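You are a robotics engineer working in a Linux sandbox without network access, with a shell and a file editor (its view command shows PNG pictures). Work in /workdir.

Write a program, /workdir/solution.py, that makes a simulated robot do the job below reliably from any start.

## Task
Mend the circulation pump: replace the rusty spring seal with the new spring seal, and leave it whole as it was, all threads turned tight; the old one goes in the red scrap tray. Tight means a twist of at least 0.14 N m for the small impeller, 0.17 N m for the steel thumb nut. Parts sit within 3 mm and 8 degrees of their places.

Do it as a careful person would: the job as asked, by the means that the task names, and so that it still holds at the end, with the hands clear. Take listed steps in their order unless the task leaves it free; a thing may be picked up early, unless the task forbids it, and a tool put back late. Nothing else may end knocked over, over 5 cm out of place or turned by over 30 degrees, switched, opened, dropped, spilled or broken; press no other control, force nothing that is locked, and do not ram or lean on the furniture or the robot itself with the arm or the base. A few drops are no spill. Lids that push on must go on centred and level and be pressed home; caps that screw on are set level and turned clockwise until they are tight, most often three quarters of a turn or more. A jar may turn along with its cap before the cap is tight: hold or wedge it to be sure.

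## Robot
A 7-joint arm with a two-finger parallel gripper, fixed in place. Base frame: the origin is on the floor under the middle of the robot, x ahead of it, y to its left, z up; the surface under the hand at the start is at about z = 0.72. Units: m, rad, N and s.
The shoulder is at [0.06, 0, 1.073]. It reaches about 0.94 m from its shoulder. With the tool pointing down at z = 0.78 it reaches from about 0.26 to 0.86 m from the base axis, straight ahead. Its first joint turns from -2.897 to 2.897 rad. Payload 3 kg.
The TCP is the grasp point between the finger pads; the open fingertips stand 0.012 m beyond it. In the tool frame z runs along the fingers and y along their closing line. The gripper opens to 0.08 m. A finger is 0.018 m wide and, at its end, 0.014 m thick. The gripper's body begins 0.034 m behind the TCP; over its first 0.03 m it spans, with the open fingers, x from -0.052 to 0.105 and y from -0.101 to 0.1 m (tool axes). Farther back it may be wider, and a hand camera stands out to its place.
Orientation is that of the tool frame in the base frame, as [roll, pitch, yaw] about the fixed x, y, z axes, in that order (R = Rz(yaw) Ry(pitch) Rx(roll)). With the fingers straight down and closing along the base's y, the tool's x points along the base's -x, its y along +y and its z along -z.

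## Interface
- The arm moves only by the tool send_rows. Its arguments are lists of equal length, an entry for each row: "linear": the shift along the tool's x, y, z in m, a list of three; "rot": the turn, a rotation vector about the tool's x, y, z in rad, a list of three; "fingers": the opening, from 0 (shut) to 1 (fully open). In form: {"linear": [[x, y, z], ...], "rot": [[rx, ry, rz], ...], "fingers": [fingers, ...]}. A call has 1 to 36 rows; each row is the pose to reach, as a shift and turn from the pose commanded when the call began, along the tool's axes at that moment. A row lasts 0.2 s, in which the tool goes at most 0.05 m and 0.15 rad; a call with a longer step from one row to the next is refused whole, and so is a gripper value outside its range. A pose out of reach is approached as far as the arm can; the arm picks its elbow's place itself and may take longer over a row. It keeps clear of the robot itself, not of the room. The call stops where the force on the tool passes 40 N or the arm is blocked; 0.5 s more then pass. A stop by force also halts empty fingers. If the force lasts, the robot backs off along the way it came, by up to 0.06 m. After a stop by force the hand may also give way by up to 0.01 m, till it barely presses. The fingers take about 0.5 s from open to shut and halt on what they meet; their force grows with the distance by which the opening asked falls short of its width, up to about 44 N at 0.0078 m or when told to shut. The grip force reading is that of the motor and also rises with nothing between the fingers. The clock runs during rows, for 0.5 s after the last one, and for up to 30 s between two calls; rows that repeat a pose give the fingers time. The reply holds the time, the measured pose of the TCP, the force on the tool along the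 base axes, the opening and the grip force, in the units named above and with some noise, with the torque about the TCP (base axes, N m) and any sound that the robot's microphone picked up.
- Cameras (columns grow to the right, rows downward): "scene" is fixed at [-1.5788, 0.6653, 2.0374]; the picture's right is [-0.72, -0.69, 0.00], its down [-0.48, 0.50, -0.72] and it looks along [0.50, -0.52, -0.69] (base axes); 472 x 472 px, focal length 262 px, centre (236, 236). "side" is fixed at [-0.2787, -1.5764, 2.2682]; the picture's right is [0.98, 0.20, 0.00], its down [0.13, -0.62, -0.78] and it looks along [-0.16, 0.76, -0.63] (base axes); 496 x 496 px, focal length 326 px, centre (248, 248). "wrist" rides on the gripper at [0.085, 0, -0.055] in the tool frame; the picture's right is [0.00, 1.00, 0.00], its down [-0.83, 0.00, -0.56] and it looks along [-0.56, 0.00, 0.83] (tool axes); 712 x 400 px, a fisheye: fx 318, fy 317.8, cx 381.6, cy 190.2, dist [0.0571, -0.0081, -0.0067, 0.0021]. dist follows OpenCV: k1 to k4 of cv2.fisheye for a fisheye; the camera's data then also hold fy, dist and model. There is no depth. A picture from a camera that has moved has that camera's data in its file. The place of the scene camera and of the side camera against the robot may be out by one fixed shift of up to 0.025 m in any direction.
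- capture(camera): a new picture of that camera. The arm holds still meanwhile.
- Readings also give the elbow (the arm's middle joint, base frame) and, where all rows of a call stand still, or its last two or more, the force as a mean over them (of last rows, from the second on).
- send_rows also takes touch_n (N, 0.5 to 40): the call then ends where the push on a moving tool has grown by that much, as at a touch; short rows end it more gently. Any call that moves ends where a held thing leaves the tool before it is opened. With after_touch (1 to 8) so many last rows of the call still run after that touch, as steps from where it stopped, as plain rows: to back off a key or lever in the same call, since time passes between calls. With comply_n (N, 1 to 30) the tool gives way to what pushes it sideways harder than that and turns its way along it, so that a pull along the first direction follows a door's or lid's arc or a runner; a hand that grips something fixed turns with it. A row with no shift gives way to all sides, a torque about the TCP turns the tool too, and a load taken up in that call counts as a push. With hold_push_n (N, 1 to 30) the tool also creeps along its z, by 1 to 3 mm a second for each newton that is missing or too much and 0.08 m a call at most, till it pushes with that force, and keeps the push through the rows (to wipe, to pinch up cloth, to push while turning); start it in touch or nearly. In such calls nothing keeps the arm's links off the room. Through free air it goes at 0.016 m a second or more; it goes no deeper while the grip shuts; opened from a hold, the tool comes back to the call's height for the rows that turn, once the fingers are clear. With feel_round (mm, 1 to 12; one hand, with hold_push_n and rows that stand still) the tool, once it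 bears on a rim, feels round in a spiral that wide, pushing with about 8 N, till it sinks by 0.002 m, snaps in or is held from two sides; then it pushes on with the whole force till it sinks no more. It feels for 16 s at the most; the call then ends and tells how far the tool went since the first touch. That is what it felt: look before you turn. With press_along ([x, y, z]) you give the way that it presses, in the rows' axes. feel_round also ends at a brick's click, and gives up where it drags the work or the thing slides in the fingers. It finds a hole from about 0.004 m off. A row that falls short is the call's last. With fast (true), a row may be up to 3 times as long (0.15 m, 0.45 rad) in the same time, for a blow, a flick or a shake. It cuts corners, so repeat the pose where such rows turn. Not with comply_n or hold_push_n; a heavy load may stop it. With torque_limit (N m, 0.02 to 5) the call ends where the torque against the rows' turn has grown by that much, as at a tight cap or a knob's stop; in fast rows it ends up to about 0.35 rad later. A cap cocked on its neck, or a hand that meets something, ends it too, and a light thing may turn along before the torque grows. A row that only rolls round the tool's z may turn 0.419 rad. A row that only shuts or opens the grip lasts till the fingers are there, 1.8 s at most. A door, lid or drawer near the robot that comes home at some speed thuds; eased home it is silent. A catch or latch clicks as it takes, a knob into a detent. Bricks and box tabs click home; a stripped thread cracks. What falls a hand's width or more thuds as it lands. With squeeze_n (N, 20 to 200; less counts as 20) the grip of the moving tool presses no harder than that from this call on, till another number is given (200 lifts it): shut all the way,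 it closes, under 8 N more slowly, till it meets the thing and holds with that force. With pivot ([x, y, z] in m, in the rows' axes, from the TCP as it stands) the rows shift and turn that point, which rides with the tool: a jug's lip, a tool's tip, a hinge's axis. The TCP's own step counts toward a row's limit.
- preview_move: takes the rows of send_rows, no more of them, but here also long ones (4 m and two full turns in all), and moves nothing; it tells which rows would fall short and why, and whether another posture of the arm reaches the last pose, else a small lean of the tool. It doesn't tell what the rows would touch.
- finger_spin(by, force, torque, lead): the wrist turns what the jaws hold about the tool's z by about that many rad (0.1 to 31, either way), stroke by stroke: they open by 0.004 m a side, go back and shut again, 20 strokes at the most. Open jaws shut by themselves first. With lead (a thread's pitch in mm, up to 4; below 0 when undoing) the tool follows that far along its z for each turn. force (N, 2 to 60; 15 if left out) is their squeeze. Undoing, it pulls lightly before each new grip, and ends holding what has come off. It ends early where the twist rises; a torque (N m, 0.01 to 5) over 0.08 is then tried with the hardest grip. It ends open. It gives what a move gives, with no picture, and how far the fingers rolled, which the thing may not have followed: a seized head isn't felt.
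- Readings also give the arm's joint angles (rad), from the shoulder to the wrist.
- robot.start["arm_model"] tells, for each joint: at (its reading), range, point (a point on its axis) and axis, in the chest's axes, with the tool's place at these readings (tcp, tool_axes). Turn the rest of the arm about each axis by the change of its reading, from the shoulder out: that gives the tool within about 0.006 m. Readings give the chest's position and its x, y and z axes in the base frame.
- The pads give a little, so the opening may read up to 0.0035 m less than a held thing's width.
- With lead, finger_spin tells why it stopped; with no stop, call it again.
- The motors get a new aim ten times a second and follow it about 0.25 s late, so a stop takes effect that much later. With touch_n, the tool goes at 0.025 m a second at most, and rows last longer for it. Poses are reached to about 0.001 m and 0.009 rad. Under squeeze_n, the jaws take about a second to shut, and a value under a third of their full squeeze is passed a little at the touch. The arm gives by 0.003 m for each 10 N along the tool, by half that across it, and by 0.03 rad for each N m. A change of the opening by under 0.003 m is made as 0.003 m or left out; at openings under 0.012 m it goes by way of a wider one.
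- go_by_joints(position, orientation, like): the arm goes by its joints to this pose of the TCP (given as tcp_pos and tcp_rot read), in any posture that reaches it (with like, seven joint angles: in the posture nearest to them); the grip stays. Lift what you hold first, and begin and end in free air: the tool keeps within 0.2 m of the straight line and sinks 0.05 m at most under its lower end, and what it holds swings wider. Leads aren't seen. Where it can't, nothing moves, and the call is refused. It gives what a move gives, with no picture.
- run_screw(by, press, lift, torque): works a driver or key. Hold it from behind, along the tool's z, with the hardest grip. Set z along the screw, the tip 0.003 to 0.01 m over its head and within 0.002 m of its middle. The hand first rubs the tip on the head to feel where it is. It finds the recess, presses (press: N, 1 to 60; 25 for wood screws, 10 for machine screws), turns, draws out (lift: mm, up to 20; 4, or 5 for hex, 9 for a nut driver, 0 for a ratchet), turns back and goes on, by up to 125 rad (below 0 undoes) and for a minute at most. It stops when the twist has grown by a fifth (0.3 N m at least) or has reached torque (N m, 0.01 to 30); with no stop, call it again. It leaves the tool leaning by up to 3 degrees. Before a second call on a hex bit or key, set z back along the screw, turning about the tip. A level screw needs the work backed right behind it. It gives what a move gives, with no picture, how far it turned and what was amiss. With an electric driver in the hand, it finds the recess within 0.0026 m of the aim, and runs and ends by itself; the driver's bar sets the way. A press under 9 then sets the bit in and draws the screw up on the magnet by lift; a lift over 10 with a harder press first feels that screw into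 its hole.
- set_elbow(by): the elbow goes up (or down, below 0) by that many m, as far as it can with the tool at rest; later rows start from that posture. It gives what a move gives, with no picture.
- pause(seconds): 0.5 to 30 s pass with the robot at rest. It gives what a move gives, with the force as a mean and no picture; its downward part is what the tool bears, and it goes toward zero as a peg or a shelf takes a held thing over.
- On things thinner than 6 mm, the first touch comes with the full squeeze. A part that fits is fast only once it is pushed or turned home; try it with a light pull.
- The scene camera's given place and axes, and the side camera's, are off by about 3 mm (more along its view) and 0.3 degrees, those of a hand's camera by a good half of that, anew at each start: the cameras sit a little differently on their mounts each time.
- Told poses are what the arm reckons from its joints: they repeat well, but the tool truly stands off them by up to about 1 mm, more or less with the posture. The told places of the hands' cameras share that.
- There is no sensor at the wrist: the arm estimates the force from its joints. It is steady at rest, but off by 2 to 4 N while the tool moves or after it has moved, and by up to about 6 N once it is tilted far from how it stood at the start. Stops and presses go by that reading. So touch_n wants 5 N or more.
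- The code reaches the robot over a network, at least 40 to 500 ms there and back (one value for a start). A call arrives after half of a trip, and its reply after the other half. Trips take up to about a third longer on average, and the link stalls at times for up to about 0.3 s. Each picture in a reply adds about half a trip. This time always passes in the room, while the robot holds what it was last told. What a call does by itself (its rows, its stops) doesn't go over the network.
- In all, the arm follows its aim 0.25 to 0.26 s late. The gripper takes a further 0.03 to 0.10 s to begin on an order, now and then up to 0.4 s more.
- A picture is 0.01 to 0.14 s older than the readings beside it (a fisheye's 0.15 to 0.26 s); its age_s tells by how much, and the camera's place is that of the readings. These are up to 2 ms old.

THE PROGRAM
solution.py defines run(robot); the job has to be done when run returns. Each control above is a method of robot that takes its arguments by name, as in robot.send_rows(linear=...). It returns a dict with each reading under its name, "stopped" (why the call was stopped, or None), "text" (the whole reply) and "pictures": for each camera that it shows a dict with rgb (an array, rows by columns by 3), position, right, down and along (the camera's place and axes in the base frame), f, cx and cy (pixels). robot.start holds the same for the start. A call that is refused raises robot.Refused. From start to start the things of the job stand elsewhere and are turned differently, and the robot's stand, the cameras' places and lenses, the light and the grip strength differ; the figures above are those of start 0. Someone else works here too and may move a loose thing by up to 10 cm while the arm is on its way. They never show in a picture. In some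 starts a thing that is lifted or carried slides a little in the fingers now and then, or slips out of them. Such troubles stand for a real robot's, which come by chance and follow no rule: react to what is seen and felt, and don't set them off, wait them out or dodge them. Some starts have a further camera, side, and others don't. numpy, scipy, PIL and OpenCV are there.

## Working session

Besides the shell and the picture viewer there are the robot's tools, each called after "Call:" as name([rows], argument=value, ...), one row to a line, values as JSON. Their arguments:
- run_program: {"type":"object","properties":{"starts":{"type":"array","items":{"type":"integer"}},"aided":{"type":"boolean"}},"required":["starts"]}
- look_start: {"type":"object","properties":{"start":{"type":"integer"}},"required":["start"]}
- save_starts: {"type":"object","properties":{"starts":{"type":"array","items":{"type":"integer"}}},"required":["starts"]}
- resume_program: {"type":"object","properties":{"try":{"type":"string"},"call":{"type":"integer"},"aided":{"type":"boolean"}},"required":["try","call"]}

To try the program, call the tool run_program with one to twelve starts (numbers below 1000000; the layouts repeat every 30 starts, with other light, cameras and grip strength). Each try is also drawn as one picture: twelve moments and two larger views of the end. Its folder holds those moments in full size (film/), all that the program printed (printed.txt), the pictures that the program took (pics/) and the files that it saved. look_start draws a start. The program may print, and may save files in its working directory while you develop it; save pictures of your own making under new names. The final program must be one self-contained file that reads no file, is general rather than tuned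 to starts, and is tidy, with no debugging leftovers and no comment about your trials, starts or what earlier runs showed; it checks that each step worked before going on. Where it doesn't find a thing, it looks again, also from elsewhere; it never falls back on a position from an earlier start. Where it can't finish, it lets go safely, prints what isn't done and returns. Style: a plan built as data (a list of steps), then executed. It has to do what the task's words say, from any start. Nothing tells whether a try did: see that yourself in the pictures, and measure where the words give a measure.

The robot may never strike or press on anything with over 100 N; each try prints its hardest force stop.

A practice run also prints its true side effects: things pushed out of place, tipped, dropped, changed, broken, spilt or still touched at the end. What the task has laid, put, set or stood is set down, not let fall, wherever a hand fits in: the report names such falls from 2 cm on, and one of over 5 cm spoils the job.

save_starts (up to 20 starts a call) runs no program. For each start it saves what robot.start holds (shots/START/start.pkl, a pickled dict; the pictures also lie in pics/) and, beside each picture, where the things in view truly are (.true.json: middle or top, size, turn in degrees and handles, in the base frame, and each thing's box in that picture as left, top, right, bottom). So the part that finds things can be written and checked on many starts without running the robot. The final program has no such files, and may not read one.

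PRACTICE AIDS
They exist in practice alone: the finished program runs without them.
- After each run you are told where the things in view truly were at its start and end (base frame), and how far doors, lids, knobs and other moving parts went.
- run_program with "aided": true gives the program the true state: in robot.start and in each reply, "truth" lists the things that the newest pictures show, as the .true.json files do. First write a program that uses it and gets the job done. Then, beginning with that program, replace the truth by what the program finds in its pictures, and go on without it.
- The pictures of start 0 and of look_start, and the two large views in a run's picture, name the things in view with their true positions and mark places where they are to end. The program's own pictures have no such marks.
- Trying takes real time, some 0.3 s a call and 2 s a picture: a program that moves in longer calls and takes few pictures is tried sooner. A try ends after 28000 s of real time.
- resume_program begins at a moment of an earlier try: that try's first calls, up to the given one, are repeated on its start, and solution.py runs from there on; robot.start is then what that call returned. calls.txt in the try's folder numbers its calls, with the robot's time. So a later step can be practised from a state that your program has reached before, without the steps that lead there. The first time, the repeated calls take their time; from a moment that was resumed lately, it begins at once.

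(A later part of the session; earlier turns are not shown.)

```bash
cd /workdir && cat src/a_model.py src/b_vision.py
```

```text
"""Mends the circulation pump: strips it, swaps the spring seal, builds it up and tightens it.

The wrist camera finds the pump and every loose part; touch confirms heights and twist.
Lengths are in m. A pose is [x, y, z, yaw]; a part's z is that of its underside.
"""
from dataclasses import dataclass
from typing import NamedTuple

import cv2
import numpy as np
from scipy import ndimage
from scipy.optimize import least_squares
from scipy.spatial.transform import Rotation

UP = np.array([0.0, 0.0, 1.0])
TABLE_GUESS = 0.72
FINGERTIP = 0.012
FULL_OPENING = 0.08


class Setback(Exception):
    """A step has gone wrong."""


class Cramped(Setback):
    """There is no room for the hand."""


class Slipped(Setback):
    """The held part has left the fingers."""


# ---------------------------------------------------------------- shapes

class Drum(NamedTuple):
    """An upright cylinder in a part's own frame; a plain one only fills space."""
    radius: float
    bottom: float
    top: float
    bore: float = 0.0
    x: float = 0.0
    y: float = 0.0
    plain: bool = False


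STUD_ANGLES = np.radians([125.0, -125.0, 0.0])
STUDS = 0.058 * np.c_[np.cos(STUD_ANGLES), np.sin(STUD_ANGLES)]

JIG = (Drum(0.049, 0, 0.074), Drum(0.005, 0, 0.099),
       *(Drum(0.009, 0.06, 0.068, 0, x, y) for x, y in STUDS),
       *(Drum(0.003, 0, 0.132, 0, x, y) for x, y in STUDS))
PLATE_HALF, PLATE_TOP = 0.068, 0.007
TRAY_HALF, TRAY_FLOOR, TRAY_RIM = np.array([0.06, 0.05]), 0.004, 0.03


class Kind(NamedTuple):
    """What is known of a sort of part. It is gripped by the first drum of its shape."""
    shape: tuple
    seat: float          # its underside over the table when it is fitted
    grip: float          # the TCP over its underside
    entry: float         # the height over the seat below which it may meet the pump
    face: tuple          # inner radius, outer radius and height of a face of even colour
    tint: tuple          # that face's lightness, redness and blueness against the table (from, to)
    feeler: float        # the opening at which the fingertips land on its top
    rest: float = 0.0    # the height over the seat at which its thread or push fit begins
    turns: float = 0.0   # of its thread
    twist: float = 0.0   # N m that count as tight
    push: float = 7.0    # N with which it is pressed home
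    keyed: bool = False  # its yaw matters

    @property
    def width(self):
        return 2 * self.shape[0].radius

    @property
    def height(self):
        return self.shape[0].top

    @property
    def footprint(self):
        return max(drum.radius for drum in self.shape)

    @property
    def opening(self):
        return self.width + 0.01

    def grip_height(self, tilt):
        """The TCP over the underside, with the corners of tilted fingers clear of the ground."""
        return np.maximum(self.grip, 0.0015 + FINGERTIP * np.cos(tilt) + 0.0105 * abs(np.sin(tilt)))


NUT = Kind(shape=(Drum(0.0124, 0.005, 0.013, 0.0033), Drum(0.0075, 0, 0.005, plain=True)),
           seat=0.121, grip=0.0155, entry=0.011, face=(0.004, 0.011, 0.013),
           tint=((-1.0, 2), (-0.25, 0.05), (0.06, 0.45)), feeler=0.0, rest=0.0063, turns=6.1, twist=0.17)
HOUSING = Kind(shape=(Drum(0.0205, 0.054, 0.080, 0.0157), Drum(0.0452, 0, 0.054),
                      *(Drum(0.009, 0.047, 0.053, 0.004, x, y) for x, y in STUDS),
                      *(Drum(0.008, 0.047, 0.053, 0, 0.86 * x, 0.86 * y, True) for x, y in STUDS),
                      *(Drum(0.011, 0.018, 0.040, 0, x, 0, True) for x in (-0.046, -0.056, -0.066))),
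               seat=0.068, grip=0.074, entry=0.064, face=(0.022, 0.043, 0.054),
               tint=((-4, -0.7), (-0.25, 0.25), (-0.1, 0.5)), feeler=0.024, push=10.0, keyed=True)
RING = Kind(shape=(Drum(0.0193, 0, 0.0084, 0.0155),),
            seat=0.1074, grip=0.0135, entry=0.011, face=(0.0155, 0.019, 0.0084),
            tint=((-1.5, 2), (0.0, 0.45), (-3, -0.25)), feeler=0.034)
IMPELLER = Kind(shape=(Drum(0.015, 0.0205, 0.031, 0.0115), Drum(0.0282, 0.0076, 0.019)),
                seat=0.087, grip=0.0335, entry=0.012, face=(0.017, 0.027, 0.02),
                tint=((-0.7, 2), (-0.15, 0.05), (0.035, 0.3)), feeler=0.013, rest=0.0045, turns=3.2, twist=0.14)
NEW_SEAL = Kind(shape=(Drum(0.0113, 0, 0.016, 0.005),),
                seat=0.071, grip=0.0165, entry=0.028, face=(0.005, 0.0095, 0.016),
                tint=((-1.2, 2), (-3, -0.2), (0.42, 3)), feeler=0.015, rest=0.016, push=22.0)
OLD_SEAL = NEW_SEAL._replace(tint=((-4, -0.5), (-0.2, 0.5), (-0.4, 0.4)))


@dataclass(eq=False)
class Part:
    kind: Kind
    home: np.ndarray         # its pose in the whole pump
    pose: np.ndarray = None  # where it was last seen; None while it is held or lost
    fitted: bool = True      # it is on its stud, shaft or seat
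    spot: np.ndarray = None  # a place on the table that is kept for it


def heading(angle):
    """The level unit vector(s) at this angle from the base's x."""
    return np.stack([np.cos(angle), np.sin(angle), np.zeros_like(angle)], -1)


def wrap(angle):
    return (angle + np.pi) % (2 * np.pi) - np.pi


def placed(pose, points):
    """Points of a thing's own frame, in the room."""
    return pose[:3] + np.asarray(points) @ Rotation.from_euler("z", pose[3]).as_matrix().T


def local(pose, points):
    """Points of the room, in a thing's own frame."""
    return (np.asarray(points) - pose[:3]) @ Rotation.from_euler("z", pose[3]).as_matrix()


def apart(a, b):
    """The level distance between points."""
    return np.linalg.norm(np.asarray(a)[..., :2] - np.asarray(b)[..., :2], axis=-1)


def tool_axes(yaw, tilt=0.0):
    """The tool pointing down, its camera looking towards yaw; tilt swings the fingers that way."""
    angles = np.stack(np.broadcast_arrays(yaw, -np.asarray(tilt)), -1)
    return Rotation.from_euler("ZY", angles).as_matrix() @ np.diag([-1.0, 1.0, -1.0])


def circle(radius, count=24):
    return radius * heading(np.arange(count) * 2 * np.pi / count)


def hand_boxes(opening):
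    """The fingers, the palm and the camera as boxes (low corner, high corner) in the tool frame."""
    w = opening / 2
    finger = [((-0.010, w, -0.010), (0.010, w + 0.015, FINGERTIP)),
              ((-0.011, w + 0.004, -0.036), (0.011, w + 0.026, -0.010))]
    mirrored = [((a[0], -b[1], a[2]), (b[0], -a[1], b[2])) for a, b in finger]
    body = [((-0.021, -0.102, -0.075), (0.021, 0.102, -0.034)),
            ((-0.034, -0.109, -0.130), (0.034, 0.109, -0.075)),
            ((0.000, -0.024, -0.130), (0.110, 0.024, -0.047))]
    return np.array(finger + mirrored + body)


def hand_points(opening):
    """Points all over the surface of the hand and the wrist, in the tool frame."""
    points = []
    for low, high in hand_boxes(opening):
        counts = np.ceil((high - low) / 0.009).astype(int)
        index = np.indices(counts + 1).reshape(3, -1).T
        points.append(low + (high - low) * index[((index == 0) | (index == counts)).any(1)] / counts)
    wrist = [(0.033, 0.046), (0.043, 0.046), *((0.053, back) for back in np.arange(0.046, 0.1, 0.009)),
             *((0.058, back) for back in np.arange(0.1, 0.16, 0.01)),
             *((0.070, back) for back in np.arange(0.16, 0.31, 0.03))]
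    return np.concatenate(points + [circle(radius, 48) - back * UP for radius, back in wrist])
# ---------------------------------------------------------------- pictures

class View:
    """A wrist picture that is read at points of the room."""

    def __init__(self, picture, tcp, axes, opening, mount):
        self.picture, self.tcp, self.axes, self.opening = picture, tcp, axes, opening
        log = np.log(np.asarray(picture["rgb"], np.float32) + 12)
        # Channels: lightness, redness, blueness.
        mix = np.float32([[1 / 3, 1 / 3, 1 / 3], [1, -1, 0], [-0.5, -0.5, 1]])
        self.colour = cv2.GaussianBlur(log @ mix.T, (0, 0), 0.9)
        self.slopes = [cv2.Sobel(self.colour, cv2.CV_32F, *way, scale=1 / 8) for way in ((1, 0), (0, 1))]
        self.set_mount(mount)

    def set_mount(self, mount):
        """Corrects the camera's told place by a shift and a turn in its own axes."""
        told = np.array([self.picture[key] for key in ("right", "down", "along")], float)
        self.eye = np.asarray(self.picture["position"], float) + mount[:3] @ told
        self.frame = Rotation.from_rotvec(mount[3:]).as_matrix() @ told

    def pixels(self, points):
        lens = self.picture
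        x, y, z = np.moveaxis((points - self.eye) @ self.frame.T, -1, 0)
        radius = np.hypot(x, y) + 1e-12
        angle = np.minimum(np.arctan2(radius, z), 1.4)
        bent = angle * np.polyval([*lens["dist"][::-1], 1], angle ** 2) / radius
        return np.stack([lens["cx"] + lens["f"] * bent * x, lens["cy"] + lens["fy"] * bent * y], -1)

    def sees(self, points):
        """Which points lie inside the picture and are not behind the fingers."""
        pixels, lens = self.pixels(points), self.picture
        seen = ((pixels > 2) & (pixels < np.array(self.colour.shape[1::-1]) - 3)).all(-1)
        seen &= np.hypot(pixels[..., 0] - lens["cx"], pixels[..., 1] - lens["cy"]) < 1.14 * lens["f"]
        eye = (self.eye - self.tcp) @ self.axes
        ray = (points - self.eye) @ self.axes + 1e-9
        for low, high in hand_boxes(self.opening)[:5]:
            a, b = (low - eye) / ray, (high - eye) / ray
            enter, leave = np.minimum(a, b).max(-1), np.maximum(a, b).min(-1)
            seen &= (enter > leave) | (enter > 0.99) | (leave < 0)
        return seen

    @staticmethod
    def sample(image, pixels):
        count = pixels.size // 2
        rows = np.resize(pixels.astype(np.float32), (count // 1024 + 1, 1024, 2))
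        values = cv2.remap(image, rows, None, cv2.INTER_LINEAR).reshape(-1, 3)
        return values[:count].reshape(*pixels.shape[:-1], 3)

    def colours(self, points):
        return self.sample(self.colour, self.pixels(points))

    def edges(self, points, tangents):
        """How fast the colour changes across and along the given lines."""
        pixels = self.pixels(points)
        way = self.pixels(points + 1e-4 * tangents) - pixels
        way /= np.linalg.norm(way, axis=-1, keepdims=True) + 1e-12
        dx, dy = (self.sample(slope, pixels) for slope in self.slopes)
        across, along = dx * way[..., 1:] - dy * way[..., :1], dx * way[..., :1] + dy * way[..., 1:]
        return np.linalg.norm(across, axis=-1), np.linalg.norm(along, axis=-1)


def hidden(points, eye, shape, pose):
    """Which points have the shape between them and the eye."""
    ray = eye - points
    covered = np.zeros(points.shape[:-1], bool)
    for drum in shape:
        middle = placed(pose, [drum.x, drum.y, 0])
        heights = middle[2] + np.array([drum.bottom + 3e-4, drum.top - 3e-4])
        low, high = (np.clip((z - points[..., 2]) / ray[..., 2], 0, 1) for z in heights)
        offset, flat = (middle - points)[..., :2], ray[..., :2]
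        nearest = np.clip((offset * flat).sum(-1) / ((flat ** 2).sum(-1) + 1e-12), low, high)
        gap = np.linalg.norm(offset - nearest[..., None] * flat, axis=-1)
        covered |= (high > low) & (gap < drum.radius - 3e-4)
    return covered


def outline(view, shape, pose):
    """Points and tangents of the rims and flanks that the view shows of a shape."""
    points, tangents = [], []
    for drum in (drum for drum in shape if not drum.plain):
        middle = placed(pose, [drum.x, drum.y, 0])
        for radius, z in ((drum.radius, drum.top), (drum.radius, drum.bottom), (drum.bore, drum.top)):
            angles = np.linspace(0, 2 * np.pi, int(min(radius / 2.5e-4, 90)), endpoint=False)
            points.append(middle + radius * heading(angles) + z * UP)
            tangents.append(heading(angles + np.pi / 2))
        dx, dy, _ = view.eye - middle
        if np.hypot(dx, dy) > 1.5 * drum.radius:
            heights = np.arange(drum.bottom + 0.001, drum.top, 0.002)[:, None] * UP
            for side in (-1, 1):
                angle = np.arctan2(dy, dx) + side * np.arccos(drum.radius / np.hypot(dx, dy))
                points.append(middle + drum.radius * heading(angle) + heights)
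                tangents.append(np.tile(UP, (len(heights), 1)))
    points, tangents = np.concatenate(points), np.concatenate(tangents)
    facing = ~hidden(points, view.eye, shape, pose)
    shown = facing & view.sees(points)
    return points[shown], tangents[shown], shown.sum() / max(facing.sum(), 1)


def fit(view, shape, pose, reach, free="xy", turn=0.1):
    """Slides the outline of a shape onto the picture's edges.

    free names the entries of the pose that may change (w is the yaw), by about reach or turn.
    Gives the best pose and how well it matches, from 0 (not at all) to 1.
    """
    pose = np.array(pose, float)
    columns = ["xyzw".index(name) for name in free]
    span = np.array([reach, reach, reach, turn])
    while True:
        points, tangents, share = outline(view, shape, pose)
        if share < 0.4:
            return pose, 0.0
        if span[0] < 2e-4:
            across, along = view.edges(points, tangents)
            return pose, float(np.mean((across ** 2 - along ** 2) / (across ** 2 + along ** 2 + 4e-4)))
        count = max(2, int(np.ceil(span[0] / 9e-4)))
        steps = np.zeros(((2 * count + 1) ** len(free), 4))
        steps[:, columns] = np.indices([2 * count + 1] * len(free)).reshape(len(free), -1).T - count
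        steps *= span / count
        cos, sin = np.cos(steps[:, None, 3:]), np.sin(steps[:, None, 3:])

        def turned(vectors):
            level = vectors * [1, 1, 0]
            return vectors + (cos - 1) * level + sin * np.cross(UP, level)

        moved = pose[:3] + steps[:, None, :3] + turned(points - pose[:3])
        across, along = view.edges(moved, turned(tangents))
        pose += steps[np.argmax(np.sqrt(np.maximum(across - 0.5 * along, 0) + 0.01).sum(1))]
        span = span / count * 0.8


def floor_grid(centre, half, cell, z):
    """A level square of points about a centre."""
    steps = np.arange(-half, half + cell / 2, cell)
    x, y = np.meshgrid(centre[0] + steps, centre[1] + steps, indexing="ij")
    return np.stack([x, y, np.full_like(x, z)], -1)


def ramp(values, zero, one):
    return np.clip((values - zero) / (one - zero), 0, 1)


def ring_mean(image, inner, outer, cell):
    """The mean of a map over a ring about each cell."""
    count = int(np.ceil(outer / cell))
    radius = cell * np.hypot(*np.mgrid[-count:count + 1, -count:count + 1])
    ring = ((radius >= inner) & (radius <= outer)).astype(np.float32)
    return cv2.filter2D(image.astype(np.float32), -1, ring / ring.sum(), borderType=cv2.BORDER_CONSTANT)


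def peaks(score, size, count):
    """The indices of the highest local maxima of a map."""
    where = np.argwhere(score == ndimage.maximum_filter(score, size))
    return [tuple(index) for index in where[np.argsort(-score[tuple(where.T)])[:count]]]


def spot_pump(view, level):
    """Looks for a black drum with three grey nuts over a blue plate. Gives a rough pose and a score."""
    cell = 0.003
    usual = np.median(view.colour[40:-80, 150:-100].reshape(-1, 3), axis=0)

    def layer(height):
        points = floor_grid(view.tcp, 0.66, cell, level + height)
        light, red, blue = np.moveaxis(view.colours(points) - usual, -1, 0)
        return points, light, red, blue, view.sees(points)

    _, light, red, blue, seen = layer(0.007)
    plate = ring_mean(seen * ramp(blue, 0.2, 0.45), 0.04, 0.09, cell)
    _, light, red, blue, seen = layer(0.122)
    black = np.where(seen, ramp(light, -0.6, -1.0) * ramp(blue, 0.55, 0.35), 0.5)
    drum = ring_mean(black, 0.018, 0.04, cell) * np.minimum(plate / 0.16, 1)
    drum *= 1 - ring_mean(black * seen, 0.075, 0.1, cell)
    points, light, red, blue, seen = layer(0.134)
    grey = np.where(seen, ramp(light, -0.8, -0.4) * ramp(blue, -0.04, 0.06) * ramp(blue, 0.5, 0.35), 0.3)
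    nut = ring_mean(grey, 0, 0.01, cell) - 0.6 * ring_mean(grey, 0.016, 0.022, cell)
    best, yaws = (None, 0.0), np.radians(np.arange(-180, 180, 2.0))
    near = np.indices((9, 9)).reshape(2, -1).T - 4
    arms = np.rint(heading(yaws[:, None] + STUD_ANGLES)[..., :2] * 0.058 / cell).astype(int)
    for peak in peaks(drum, 15, 4):
        centres = np.clip(peak + near, 21, len(nut) - 22)
        at = centres[:, None, None] + arms
        score = nut[at[..., 0], at[..., 1]].mean(-1) * drum[tuple(centres.T)][:, None]
        i, j = np.unravel_index(np.argmax(score), score.shape)
        if score[i, j] > best[1]:
            best = np.array([*points[tuple(centres[i])][:2], level, yaws[j]]), float(score[i, j])
    return best


def calibrate(views, pump):
    """Finds the pump's pose and the camera's mounting error from the nuts in several views.

    Gives both, and the largest miss of a well-seen nut in pixels.
    """
    tops = np.c_[STUDS, [0.134] * 3]
    mount = np.zeros(6)
    for reach in (0.012, 0.002):
        sightings = []
        for view in views:
            view.set_mount(mount)
            for stud, top in enumerate(placed(pump, tops)):
                pose, match = fit(view, NUT.shape, [*(top - 0.013 * UP), 0], reach)
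                if match > 0.3:
                    sightings.append((view, stud, view.pixels(pose[:3] + 0.013 * UP)))

        def misses(unknown):
            guess = placed(np.array([*unknown[:2], pump[2], unknown[2]]), tops)
            for view in views:
                view.set_mount(unknown[3:])
            off = [view.pixels(guess[stud]) - pixel for view, stud, pixel in sightings]
            return np.r_[np.ravel(off), unknown[3:6] / 0.004, unknown[6:] / 0.006]

        found = least_squares(misses, np.r_[pump[[0, 1, 3]], mount], loss="soft_l1", x_scale=0.001).x
        pump, mount = np.array([*found[:2], pump[2], found[2]]), found[3:]
    off = np.linalg.norm(misses(found)[:-6].reshape(-1, 2), axis=1)
    return pump, mount, off
```

```bash
cd /workdir && cat src/c_bench.py src/d_arm.py
```

```text
# ---------------------------------------------------------------- the bench

class Bench:
    """The table top in the pump's frame, and what stands on it."""
    CELL, CORNER, SIZE = 0.003, np.array([-0.4, -0.8, 0.0]), (310, 534)

    def __init__(self, pump, views):
        self.pump, self.level = pump, pump[2]
        self.flat = self.CORNER + self.CELL * np.stack([*np.indices(self.SIZE), np.zeros(self.SIZE)], -1)
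        self.cells = placed(pump, self.flat)
        self.parts, self.tray = [], None
        self.learn_colour(views[0])
        self.chart(views)

    def learn_colour(self, view):
        """The table is the yellowest large surface round the jig."""
        near = self.cells[(abs(apart(self.cells, self.pump) - 0.15) < 0.05)]
        colours = view.colours(near)[view.sees(near)]
        colours = colours[colours[:, 1] < np.median(colours[:, 1]) + 0.25]
        self.colour = np.median(colours[colours[:, 2] <= np.percentile(colours[:, 2], 60)], axis=0)

    def tints(self, view, points):
        """The colours at these points against the table's, allowing for the view's exposure."""
        near = self.cells[::5, ::5][apart(self.cells[::5, ::5], view.tcp) < 0.3]
        tints = view.colours(near)[view.sees(near)] - self.colour
        bare = tints[(abs(tints[:, 1:]) < 0.06).all(1), 0]
        return view.colours(points) - self.colour - [np.median(bare) if len(bare) > 20 else 0, 0, 0]

    def chart(self, views):
        """Maps the table's outline, the slope of the leaflet behind it and the cabinet at its left end."""
        bare, red = np.zeros((2, *self.SIZE), bool)
        for view in views:
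            light, redness, blue = np.moveaxis(self.tints(view, self.cells), -1, 0)
            seen = view.sees(self.cells)
            bare |= seen & (light > -0.9) & (abs(redness - 0.04) < 0.11) & (-0.22 < blue) & (blue < 0.06)
            red |= seen & (redness > 0.12)
        labels = ndimage.label(ndimage.binary_opening(bare | red, iterations=2))[0]
        radius = apart(self.cells, self.pump)
        table = labels == np.argmax(np.bincount(labels[(radius < 0.2) & (labels > 0)], minlength=1))
        jig = (abs(self.flat[..., :2]) < PLATE_HALF + 0.02).all(-1)
        table = ndimage.binary_fill_holes(ndimage.binary_closing(table | jig, np.ones((7, 7))))
        depth = self.flat[..., 0]
        behind = np.where(~table & (np.cumsum(table, 0) > 20), depth, np.inf).min(0)
        behind = ndimage.minimum_filter1d(np.where(behind > 0, behind, np.inf), 7)
        self.top = table & (depth < behind)
        self.rim_gap = ndimage.distance_transform_edt(self.top) * self.CELL
        self.span = np.percentile(self.flat[self.top][:, 1], [0.5, 99.5])
        self.backdrop = np.clip((depth - behind + 0.005) / np.tan(np.radians(22)), 0, 0.3)
        beyond = self.flat[..., 1] - self.span[1]
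        self.backdrop = np.maximum(self.backdrop, np.select([beyond > 0.02, beyond > -0.025], [0.27, 0.17]))

    def lookup(self, chart, points):
        index = np.rint((local(self.pump, points) - self.CORNER)[..., :2] / self.CELL).astype(int)
        return chart[np.clip(index[..., 0], 0, self.SIZE[0] - 1), np.clip(index[..., 1], 0, self.SIZE[1] - 1)]

    def in_tray(self, points, margin=0.0):
        if self.tray is None:
            return np.zeros(np.shape(points)[:-1], bool)
        return (abs(local(self.tray, points)[..., :2]) < TRAY_HALF + margin).all(-1)

    def support(self, points):
        """The height on which a loose part would stand at these points."""
        on_plate = (abs(local(self.pump, points)[..., :2]) < PLATE_HALF).all(-1)
        return self.level + np.where(on_plate, PLATE_TOP, TRAY_FLOOR * self.in_tray(points))

    def solids(self, without=None):
        return [(JIG, self.pump)] + [(part.kind.shape, part.pose) for part in self.parts
                                     if part is not without and part.pose is not None]

    def heights(self, margins, without=None):
        """The height of everything, with a layer for each margin by which things are grown."""
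        heights = self.support(self.cells) - self.level + self.backdrop
        heights[self.in_tray(self.cells) & ~self.in_tray(self.cells, -0.006)] = TRAY_RIM
        for shape, pose in self.solids(without):
            near = apart(self.cells, pose) < 0.085
            cells, tops = self.cells[near], heights[near]
            for drum in shape:
                inside = apart(cells, placed(pose, [drum.x, drum.y, 0])) < drum.radius + self.CELL / 2
                tops[inside] = np.maximum(tops[inside], pose[2] + drum.top - self.level)
            heights[near] = tops
        layers = []
        for margin in margins:
            disc = cv2.getStructuringElement(cv2.MORPH_ELLIPSE, (2 * round(margin / self.CELL) + 1,) * 2)
            layers.append(cv2.dilate(heights + margin * (heights > 0.02), disc))
        return self.level + np.stack(layers, -1)

    def clearance(self, heights, tcps, axes, points):
        """For each pose of the tool and each layer of heights, how far the given points stand over it."""
        room = tcps[:, None] + points @ np.swapaxes(axes, -1, -2)
        return (room[..., 2:] - self.lookup(heights, room)).min(1)

    def free_spots(self, part, shoulder):
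        """Places on the table for a part. Those cost least that are near, roomy and far from the edges."""
        cells, gap, radius = self.cells[::4, ::4], self.rim_gap[::4, ::4], part.kind.footprint
        free = (gap > radius + 0.012) & ~self.in_tray(cells, radius + 0.01)
        free &= (abs(self.flat[::4, ::4, :2]) > PLATE_HALF + radius + 0.008).any(-1)

        def short(distances, wanted):
            return np.maximum(wanted - distances, 0)

        costs = 0.6 * apart(cells, part.home) + 8 * short(gap, 0.09) + 8 * short(apart(cells, self.pump), 0.145)
        costs += 4 * short(0.68, apart(cells, shoulder))
        if part.kind is HOUSING:
            costs += 4 * short(apart(cells, self.tray), 0.16)
        for other in self.parts:
            pose = other.spot if other.fitted else other.pose
            if other is not part and pose is not None:
                touching, kinds = radius + other.kind.footprint, (part.kind, other.kind)
                free &= other.fitted | (apart(cells, pose) > touching + 0.012)
                # The housing is in the palm's way, but it is back on the pump when the nuts are fetched.
                in_the_way = HOUSING in kinds and NUT not in kinds
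                costs += 4 * short(apart(cells, pose), 0.18 if in_the_way else touching + 0.04)
        return cells[free], costs[free]

    def tray_spots(self):
        """Places on the tray's floor; the middle costs least."""
        spots = floor_grid([0, 0], 0.02, 0.01, TRAY_FLOOR).reshape(-1, 3)
        return placed(self.tray, spots), 3 * apart(spots, [0, 0])

    def find_tray(self, view):
        """Updates the tray's pose if the view shows the whole of it."""
        outlines = []
        for height in (0.002, TRAY_RIM):
            points = self.cells + height * UP
            red = view.sees(points) & (self.tints(view, points)[..., 1] > 0.45) & (self.backdrop < 0.2)
            labels, count = ndimage.label(ndimage.binary_closing(red, iterations=2))
            if not count:
                return False
            blob = self.cells[labels == 1 + np.argmax(np.bincount(labels.ravel())[1:])]
            outlines.append(cv2.convexHull(np.float32(1000 * blob[:, :2])))
        area, common = cv2.intersectConvexConvex(*outlines)
        if area < 0.75 * 4e6 * TRAY_HALF.prod():
            return False
        centre, size, angle = cv2.minAreaRect(common)
        if abs(np.sort(size)[::-1] / 1000 - 2 * TRAY_HALF).max() > 0.012:
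            return False
        self.tray = np.array([*np.divide(centre, 1000), self.level, np.radians(angle + 90 * (size[1] > size[0]))])
        return True

    def likeness(self, view, kind, points):
        """How well the colours at these points suit a kind of part, from 0 to 1."""
        low, high = np.transpose(kind.tint)
        tints = self.tints(view, points)
        return ramp(np.minimum(tints - low, high - tints) / [0.2, 0.04, 0.04], -0.5, 0.5).min(-1)

    def in_sight(self, view, points, without):
        seen = view.sees(points)
        for shape, pose in self.solids(without):
            if max(drum.top for drum in shape) + pose[2] > self.level + 0.04:
                seen &= ~hidden(points, view.eye, shape, pose)
        return seen

    def match(self, view, kind, pose, reach):
        """Fits a part that stands near this pose. Gives its pose, or None if it does not show there."""
        pose, edges = fit(view, kind.shape, pose, reach)
        if kind.keyed:
            pose, edges = fit(view, kind.shape, self.face_about(view, kind, pose), 0.003, "xyw")
        inner, outer, height = kind.face
        face = pose[:3] + circle((inner + outer) / 2) + height * UP
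        colour = self.likeness(view, kind, face).mean()
        return (pose, edges + 0.3 * colour) if edges > 0.4 and colour > 0.4 else (None, 0.0)

    def face_about(self, view, kind, pose):
        """Turns a pose so that the lugs and the outlet of the part fall on its colour."""
        body = [drum for drum in kind.shape if not drum.x]
        lugs = np.array([(drum.x + dx, drum.y + dy, drum.top) for drum in kind.shape if drum.x
                         for dx, dy in ((0.006, 0), (-0.006, 0), (0, 0.006), (0, -0.006))])
        poses = [np.array([*pose[:3], yaw]) for yaw in np.radians(np.arange(-180, 180, 2.0))]
        points = np.array([placed(turned, lugs) for turned in poses])
        ground = view.eye + (points - view.eye) * ((pose[2] - view.eye[2]) / (points - view.eye)[..., 2:])
        telling = view.sees(points) & ~hidden(ground, view.eye, body, pose)
        score = np.where(telling, self.likeness(view, kind, points), 0.6).mean(1)
        return poses[np.argmax(ndimage.uniform_filter1d(score, 3, mode="wrap"))]

    def find(self, view, part, centre, radius):
        """Looks for a loose part within a radius of a centre and updates its pose."""
        kind, cell = part.kind, 0.002
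        inner, outer, height = kind.face
        points = floor_grid(centre, radius + outer + 0.02, cell, self.level)
        feet = points + (self.support(points) - self.level)[..., None] * UP
        like = self.likeness(view, kind, feet + height * UP) * self.in_sight(view, feet + height * UP, part)
        score = ring_mean(like, inner, outer, cell) - 0.7 * ring_mean(like, outer + 0.012, outer + 0.018, cell)
        score *= (apart(points, centre) < radius) & self.lookup(ndimage.binary_dilation(self.top, iterations=3), points)
        for other in self.parts:
            if other is not part and other.kind is kind and other.pose is not None and not other.fitted:
                score *= apart(points, other.pose) > 0.018
        found = [self.match(view, kind, [*feet[peak], 0], 0.003 + outer / 5)
                 for peak in peaks(score, 9, 4) if score[peak] > 0.25]
        pose, _ = max(found, key=lambda one: one[1], default=(None, 0))
        if pose is not None:
            part.pose = pose
        return pose is not None

    def review(self, view):
        """Brings the tray and the loose parts up to date. Gives the parts that the view shows."""
        self.find_tray(view)
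        loose = [part for part in self.parts if not part.fitted and part.pose is not None
                 and apart(part.pose, view.tcp) < 0.25
                 and self.in_sight(view, part.pose[None, :3] + part.kind.height * UP, part)[0]]
        shown = [part for part in loose if self.find(view, part, part.pose, 0.012)]
        return shown + [part for part in loose if part not in shown and self.find(view, part, part.pose, 0.125)]


# ---------------------------------------------------------------- the arm

class Arm:
    """Moves the hand, and keeps track of the pose that the robot was last told.

    A row is a shift and a turn in the tool's axes, and an opening. The wrist angle is that of
    the last joint from the middle of its range; it grows as the hand turns clockwise.
    """
    SWING, WRIST_LIMIT = 2.45, 2.68
    ROLL_PER_ROW = 0.41

    def __init__(self, robot):
        model = robot.start["arm_model"]
        self.robot, self.wrist_middle = robot, np.mean(model["range"][-1])
        self.shoulder = np.add(robot.start["chest position"], model["point"][1])
        self.read(robot.start)
        self.aim_at_reading()
        self.opening, self.tilt = self.width, np.arctan2(-self.axes[2, 0], -self.axes[2, 2])
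        self.load = None

    def read(self, reply):
        self.tcp = np.array(reply["tcp_pos"], float)
        self.axes = Rotation.from_euler("xyz", reply["tcp_rot"]).as_matrix()
        self.width, self.wrist = reply["width"], reply["joint angles"][-1] - self.wrist_middle

    def aim_at_reading(self):
        self.aim, self.aim_axes = self.tcp, self.axes
        self.yaw = np.arctan2(-self.axes[0, 1], self.axes[1, 1])

    def bearing(self, points):
        offset = np.asarray(points)[..., :2] - self.shoulder[:2]
        return np.arctan2(offset[..., 1], offset[..., 0])

    def turn_to(self, tcps, yaws):
        """The turn that brings the hand to a yaw at a place, and the wrist angle there."""
        unturned = self.wrist + wrap(self.bearing(tcps) - self.bearing(self.tcp))
        wrist = wrap(unturned + self.yaw - yaws)
        return unturned - wrist, wrist

    def yaw_for(self, tcp, wrist):
        """The yaw that the hand has at a place with this wrist angle."""
        return self.yaw + self.turn_to(tcp, self.yaw)[1] - wrist

    def stretch(self, tcps, axes):
        """How much of its length the arm needs for these poses of the tool."""
        along = axes[..., 2]
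        wrist = tcps - 0.207 * along - self.shoulder
        outward = wrist - (wrist * along).sum(-1, keepdims=True) * along
        outward /= np.linalg.norm(outward, axis=-1, keepdims=True)
        return np.linalg.norm(wrist - 0.088 * outward, axis=-1) / 0.712

    def send(self, rows, **options):
        """Runs one call. Tells whether it ended at the touch or the torque that was asked for."""
        rows = np.array(rows, float)
        reply = self.robot.send_rows(linear=rows[:, :3].tolist(), rot=rows[:, 3:6].tolist(),
                                     fingers=np.clip(rows[:, 6] / FULL_OPENING, 0, 1).tolist(), **options)
        self.read(reply)
        self.opening, stop = rows[-1, 6], reply["stopped"] or ""
        shift = self.aim_axes @ rows[-1, :3]
        if "row's line" in stop:
            self.aim = self.aim + shift * (shift @ (self.tcp - self.aim)) / (shift @ shift + 1e-12)
        elif stop or "hold_push_n" in options:
            self.aim_at_reading()
        else:
            self.aim = self.aim + shift
            self.aim_axes = self.aim_axes @ Rotation.from_rotvec(rows[-1, 3:6]).as_matrix()
            self.yaw = np.arctan2(-self.aim_axes[0, 1], self.aim_axes[1, 1])
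        if self.load and ("left the tool" in stop or self.width < self.load - 0.004):
            raise Slipped("the part has left the fingers")
        if np.linalg.norm(self.tcp - self.aim) > 0.012:
            self.aim_at_reading()
            raise Setback("the arm has fallen short")
        if stop and "asked" not in stop and "hold_push_n" not in options:
            raise Setback(stop)
        return bool(stop)

    def path(self, tcp, yaw, tilt, step):
        """Poses [x, y, z, yaw, tilt] along a straight line from the present aim on."""
        start = np.array([*self.aim, self.yaw, self.tilt])
        goal = np.array([*tcp, self.yaw + (0 if yaw is None else self.turn_to(tcp, yaw)[0]),
                         self.tilt if tilt is None else tilt])
        count = max(np.linalg.norm((goal - start)[:3]) / step, np.linalg.norm((goal - start)[3:]) / 0.125, 1)
        return np.linspace(start, goal, int(np.ceil(count)) + 1)

    def move(self, tcp, yaw=None, tilt=None, opening=None, step=0.047, **options):
        """Goes along a straight line and comes to rest. Tells whether a touch ended the move."""
        path = self.path(tcp, yaw, tilt, step)
        path = np.vstack([path[1:], path[-1]])
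        for poses in np.array_split(path, int(np.ceil(len(path) / 24))):
            turns = Rotation.from_matrix(self.aim_axes.T @ tool_axes(poses[:, 3], poses[:, 4])).as_rotvec()
            openings = np.full(len(poses), self.opening if opening is None else opening)
            try:
                if self.send(np.c_[(poses[:, :3] - self.aim) @ self.aim_axes, turns, openings], **options):
                    return True
            except Setback:
                self.tilt = np.arctan2(-self.axes[2, 0], -self.axes[2, 2])
                raise
            self.tilt = poses[-1, 4]
        if not options:
            self.ease_aim_to_reading()
        return False

    def ease_aim_to_reading(self):
        """Keeps the reckoned aim from drifting away from the robot's own."""
        off = Rotation.from_matrix(self.aim_axes.T @ self.axes).as_rotvec()
        self.aim = self.aim + 0.3 * (self.tcp - self.aim)
        self.aim_axes = self.aim_axes @ Rotation.from_rotvec(0.3 * off).as_matrix()

    def settle(self, tcp, yaw=None):
        """Goes to a place in free air and trims away what it misses by."""
        self.move(tcp, yaw, 0.0)
        for _ in range(2):
            if apart(tcp, self.tcp) > 0.0005:
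                self.move(self.aim + 0.7 * (tcp - self.tcp))

    def rise(self, z, **options):
        return self.move([*self.aim[:2], z], **options)

    def lower(self, z, force=6.0, slow=0.018):
        """Goes down by feel, the last stretch slowly. Tells whether a touch ended the move."""
        return any(self.move([*self.aim[:2], goal], step=step, touch_n=force)
                   for goal, step in ((z + slow, 0.005), (z, 0.0015)) if self.aim[2] > goal + 0.001)

    def set_fingers(self, opening, **options):
        self.send([(0, 0, 0, 0, 0, 0, opening)], **options)

    def roll_angles(self, angle, per_row):
        count = int(np.ceil(abs(angle) / per_row + 1e-6))
        return np.arange(1, count + 1) * angle / count

    def roll(self, angle, per_row=ROLL_PER_ROW, **options):
        """Turns the hand clockwise on the spot. Tells whether the torque ended the turn."""
        return self.send([(0, 0, 0, 0, 0, a, self.opening) for a in self.roll_angles(angle, per_row)], **options)

    def stroke(self, way, rise, shut, wide=None):
        """Grips, turns over the wrist's whole swing and follows the thread; with wide, lets go and turns back."""
        angles = self.roll_angles(way * self.SWING - self.wrist, self.ROLL_PER_ROW)
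        rows = [(0, 0, shut), *((0, angle, shut) for angle in angles), (rise, angles[-1], shut)]
        if wide:
            back = angles[-1] + self.roll_angles(-2 * way * self.SWING, self.ROLL_PER_ROW)
            rows += [(rise, angle, wide) for angle in (angles[-1], *back)]
        self.send([(0, 0, -up, 0, 0, angle, opening) for up, angle, opening in rows])
```

```bash
cd /workdir && sed -n 1,270p src/e_mechanic.py
```

```text
# ---------------------------------------------------------------- the work

@dataclass
class Hold:
    """How a part sits in the hand."""
    part: Part
    offset: np.ndarray       # its origin in the tool frame
    turn: float              # its yaw less the hand's
    tilt: float              # the hand's tilt at which it is upright
    seen: np.ndarray = None  # its origin as the wrist camera makes it out


NUTS = ("left nut", "right nut", "rear nut")
KINDS = {**dict.fromkeys(NUTS, NUT), "housing": HOUSING, "wear ring": RING, "impeller": IMPELLER,
         "rusty seal": OLD_SEAL, "new seal": NEW_SEAL}


class Mechanic:
    """The skills that the plan is made of."""
    HOVER = 0.06
    TILTS = np.radians([0, -7, -14, -21, -30, -40, -52, 7, 14, 28])
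    MARGINS = {0.0: 99, 0.003: 0.5, 0.006: 0.15, 0.012: 0.08}  # room round the hand, and the cost of lacking it
    LOOKOUTS = ((-0.02, 0.16, 0), (-0.02, -0.12, 0), (-0.02, 0.36, 0), (0.02, 0.1, -1), (0.02, -0.08, 1),
                (-0.08, 0.0, 0))

    def __init__(self, robot):
        self.robot, self.arm = robot, Arm(robot)
        self.mount, self.parts = np.zeros(6), {}
        self.view = self.bench = self.hold = None

    # ------------------------------------------------------------ looking

    def look(self):
        picture = self.robot.capture(camera="wrist")["pictures"]["wrist"]
        self.view = View(picture, self.arm.tcp, self.arm.axes, self.arm.width, self.mount)
        return self.view

    def look_from(self, tcp, yaw, tilt=-0.3):
        """Looks from a place, or from as near to it as the arm reaches with ease."""
        while self.arm.stretch(tcp, tool_axes(yaw, tilt)) > 0.96:
            tcp = tcp - 0.01 * heading(self.arm.bearing(tcp))
        if self.bench:
            self.travel(tcp, yaw, tilt)
        else:
            self.arm.move(tcp, yaw, tilt)
        return self.look()

    def look_about(self, near=None):
        """Yields views of the table, first those of a likely place."""
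        pump, (right, left) = self.bench.pump, self.bench.span
        likely = [] if near is None else [(*local(pump, near[:3])[:2], 0)]
        for u, v, side in [*likely, *self.LOOKOUTS]:
            place = [np.clip(u, -0.1, 0.03), np.clip(v, right + 0.08, left - 0.13), 0.22]
            yield self.look_from(placed(pump, place), pump[3] + side * 1.3)

    def search(self, part, near=None):
        for view in self.look_about(near):
            self.bench.review(view)
            if self.bench.find(view, part, view.tcp, 0.26):
                return
        raise Setback("a part is not to be seen on the table")

    def search_tray(self):
        if not any(self.bench.find_tray(view) for view in self.look_about(self.bench.tray)):
            raise Setback("the red tray is not to be seen")

    def find_pump(self):
        """Gives the pump's rough pose and a view of it from above."""
        arm, ahead = self.arm, self.arm.bearing(self.arm.tcp)
        for swing in (None, 0.0, 0.6, 1.2, 0.4, -0.4, -1.2):
            if swing is None:
                view = self.look()
            else:
                view = self.look_from(arm.shoulder + 0.45 * heading(ahead + swing) + 0.03 * UP, ahead + swing, 0.0)
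            pump, score = spot_pump(view, TABLE_GUESS)
            if score > 0.15:
                bearing = arm.bearing(pump)
                view = self.look_from(placed(np.array([*pump[:3], bearing]), [-0.07, -0.05, 0.35]), bearing)
                pump, score = spot_pump(view, TABLE_GUESS)
                if score > 0.3:
                    return pump, view
        raise Setback("the pump is not to be seen")

    # ------------------------------------------------------------ getting about

    def bulk(self, opening):
        """Points on the hand and under what it holds, in the tool frame."""
        hold, points = self.hold, [hand_points(opening)]
        for drum in hold.part.kind.shape if hold else ():
            rim = circle(drum.radius) + [drum.x, drum.y, max(drum.bottom, 0.004)]
            points.append(hold.offset + placed(np.array([0, 0, 0, hold.turn]), rim) @ tool_axes(0, hold.tilt))
        return np.concatenate(points)

    def travel(self, tcp, yaw, tilt=0.0, opening=None):
        """Takes the hand up, across and down, high enough to clear everything on the way."""
        arm, bench = self.arm, self.bench
        heights = bench.heights([0.012])
        if apart(tcp, arm.aim) > 0.03:  # a loose part may have been moved into the way
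            heights = np.maximum(heights, bench.level + HOUSING.height + 0.008)
        path = arm.path(tcp, yaw, tilt, 0.01)
        points = self.bulk(max(arm.opening, opening or 0))
        room = bench.clearance(heights, path[:, :3], tool_axes(path[:, 3], path[:, 4]), points)
        floor = (path[:, 2:3] - room).max() + 0.002
        if floor > arm.aim[2] + 0.001:
            arm.rise(floor)
        arm.move([*tcp[:2], max(tcp[2], floor)], yaw, tilt, opening)
        if floor > tcp[2] + 0.001:
            arm.move(tcp, step=0.035)

    def choose_hand(self, part, feet, costs, tilts, blocked=()):
        """The best foot for a part, and the hand's place, yaw and tilt to hold it there.

        blocked lists yaws and tilts at which the hand has met something.
        """
        arm, bench, kind = self.arm, self.bench, part.kind
        count = 24 if len(feet) > 1 else 60
        yaws, tilts = (grid.ravel() for grid in np.meshgrid(arm.yaw + np.arange(count) * 2 * np.pi / count, tilts))
        axes, points, heights = tool_axes(yaws, tilts), self.bulk(kind.opening), bench.heights(self.MARGINS, part)
        reach = -axes @ self.hold.offset if self.hold else kind.grip_height(tilts)[:, None] * UP
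        awkward = 0.3 * (tilts != 0) + 0.2 * abs(tilts)
        for yaw, tilt in blocked:
            awkward = awkward + np.exp(-(wrap(yaws - yaw) / 0.3) ** 2 - ((tilts - tilt) / 0.1) ** 2)
        best, choice = 90, None
        for index in np.argsort(costs)[:300]:
            if costs[index] + awkward.min() > best:
                break
            tcps = feet[index] + reach
            turns, wrists = arm.turn_to(tcps, yaws)
            able = (abs(wrists) < arm.WRIST_LIMIT) & (arm.stretch(tcps, axes) < 1)
            if kind.keyed and not self.hold:
                able &= abs(arm.turn_to(part.home, yaws + part.home[3] - part.pose[3])[1]) < arm.WRIST_LIMIT
            total = np.where(able, costs[index] + awkward + 0.01 * abs(turns) + 0.1 * (abs(wrists) > arm.SWING), 99)
            hopeful = total < best
            cramped = bench.clearance(heights, tcps[hopeful], axes[hopeful], points) < 0
            total[hopeful] += cramped @ list(self.MARGINS.values())
            pick = np.argmin(total)
            if total[pick] < best:
                best, choice = total[pick], (feet[index], tcps[pick], yaws[pick], tilts[pick])
        if choice is None:
            raise Cramped("there is no room for the hand")
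        return choice

    def hovers_over(self, tcp, yaw, tilt):
        arm = self.arm
        return apart(tcp, arm.tcp) < 0.015 and abs(wrap(yaw - arm.yaw)) < 0.05 and abs(tilt - arm.tilt) < 0.05

    # ------------------------------------------------------------ holding

    def grip(self, part):
        """Shuts the fingers on a part. Tells whether they have it."""
        arm, kind = self.arm, part.kind
        arm.set_fingers(kind.width - 0.008)
        if not -0.0038 < arm.width - kind.width < 0.002:
            arm.set_fingers(kind.opening)
            return False
        offset = (part.pose[:3] - arm.tcp) @ arm.axes * [1, 0, 1]
        self.hold, arm.load, part.pose = Hold(part, offset, part.pose[3] - arm.yaw, arm.tilt), kind.width, None
        return True

    def held_pose(self, offset=None):
        offset = self.hold.offset if offset is None else offset
        return np.array([*(self.arm.tcp + self.arm.axes @ offset), self.arm.yaw + self.hold.turn])

    def let_go(self):
        part = self.hold.part
        part.pose, self.hold, self.arm.load = self.held_pose(), None, None
        self.arm.set_fingers(part.kind.opening)

    def note_hold(self):
        """Takes down how a part that was just gripped looks in the hand. Tells whether it sits well."""
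        pose, _ = self.bench.match(self.look(), self.hold.part.kind, self.held_pose(), 0.005)
        if pose is None or apart(pose, self.held_pose()) > 0.003:
            return False
        self.hold.seen, self.hold.turn = (pose[:3] - self.arm.tcp) @ self.arm.axes, pose[3] - self.arm.yaw
        return True

    def recheck_hold(self):
        """Measures how far the part has slid or turned in the fingers. Tells whether it still sits well."""
        hold, kind = self.hold, self.hold.part.kind
        before = self.held_pose(hold.seen)
        pose, match = fit(self.look(), kind.shape, before, 0.007, "zw" if kind.keyed else "z", 0.15)
        if match < 0.35:
            return False
        slide = (pose - before)[:3] @ self.arm.axes
        hold.offset, hold.seen, hold.turn = hold.offset + slide, hold.seen + slide, hold.turn + (pose - before)[3]
        return hold.offset[2] < kind.grip + 0.004

    def note_slip(self):
        """Gives up the hold of a part that has fallen, and finds it again."""
        part, where = self.hold.part, self.held_pose()
        self.hold, self.arm.load, part.fitted = None, None, False
        self.arm.move(self.arm.aim + 0.02 * UP, opening=part.kind.opening)
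        if apart(where, part.home) < 0.02 and self.feel_top(part) > -0.001:
            part.fitted = True
        else:
            part.pose = None
            self.search(part, where)

    # ------------------------------------------------------------ loose parts

    def pick_up(self, part):
        """Grips a loose part, with the hand tilted where there is no other way."""
        arm, bench, kind = self.arm, self.bench, part.kind
        fresh, blocked = False, []
        for _ in range(12):
            if part.pose is None:
                self.search(part)
            foot, tcp, yaw, tilt = self.choose_hand(part, [part.pose[:3]], [0.0], self.TILTS, blocked)
            if fresh and self.hovers_over(tcp, yaw, tilt):
                arm.move(tcp + self.HOVER * UP, opening=kind.opening)
                arm.lower(tcp[2], slow=0.008)
                if arm.tcp[2] > tcp[2] + 0.0025:
                    blocked.append((yaw, tilt))
                elif self.grip(part):
                    if self.note_hold():
                        return
                    self.let_go()
                arm.rise(tcp[2] + self.HOVER)
            else:
                self.travel(tcp + self.HOVER * UP, yaw, tilt, kind.opening)
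            fresh = part in bench.review(self.look())
            if not fresh:
                part.pose = None
                self.search(part, foot)
        raise Setback("a loose part cannot be gripped")

    def set_down(self, spots):
        """Stands the held part on the best of the places that spots() gives, and looks where it is."""
        arm, bench, part = self.arm, self.bench, self.hold.part
        under, blocked = None, []
        for _ in range(8):
            feet, costs = spots()
            if under is not None:
                costs = costs - 0.03 * (apart(feet, under) < 0.006)
            foot, tcp, yaw, tilt = self.choose_hand(part, feet, costs, [self.hold.tilt], blocked)
            if under is not None and self.hovers_over(tcp, yaw, tilt):
                arm.move(tcp + self.HOVER * UP)
                arm.lower(tcp[2] - 0.005)
                if arm.tcp[2] < tcp[2] + 0.0075:
                    self.let_go()
                    part.pose[2] = foot[2]
                    arm.rise(tcp[2] + self.HOVER)
                    if part not in bench.review(self.look()):
                        part.pose = None
                        self.search(part, foot)
                    return
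                blocked.append((yaw, tilt))
                arm.rise(tcp[2] + self.HOVER)
            else:
                self.travel(tcp + self.HOVER * UP, yaw, tilt)
            bench.review(self.look())
            under = foot
        raise Setback("there is no place to set a part down")

    def put_aside(self):
        part = self.hold.part
        self.set_down(lambda: self.bench.free_spots(part, self.arm.shoulder))

    def tray_spots(self):
        """Places in the tray, which is looked for if it is not under the hand as expected."""
        if apart(self.view.tcp, self.bench.tray) < 0.04 and not self.bench.find_tray(self.view):
            self.search_tray()
        return self.bench.tray_spots()

    def take(self, part):
        """Gets a part into the hand, from wherever it is."""
        housing = self.parts["housing"]
        if self.hold and self.hold.part is not part:
            self.put_aside()
        if part.fitted:
```

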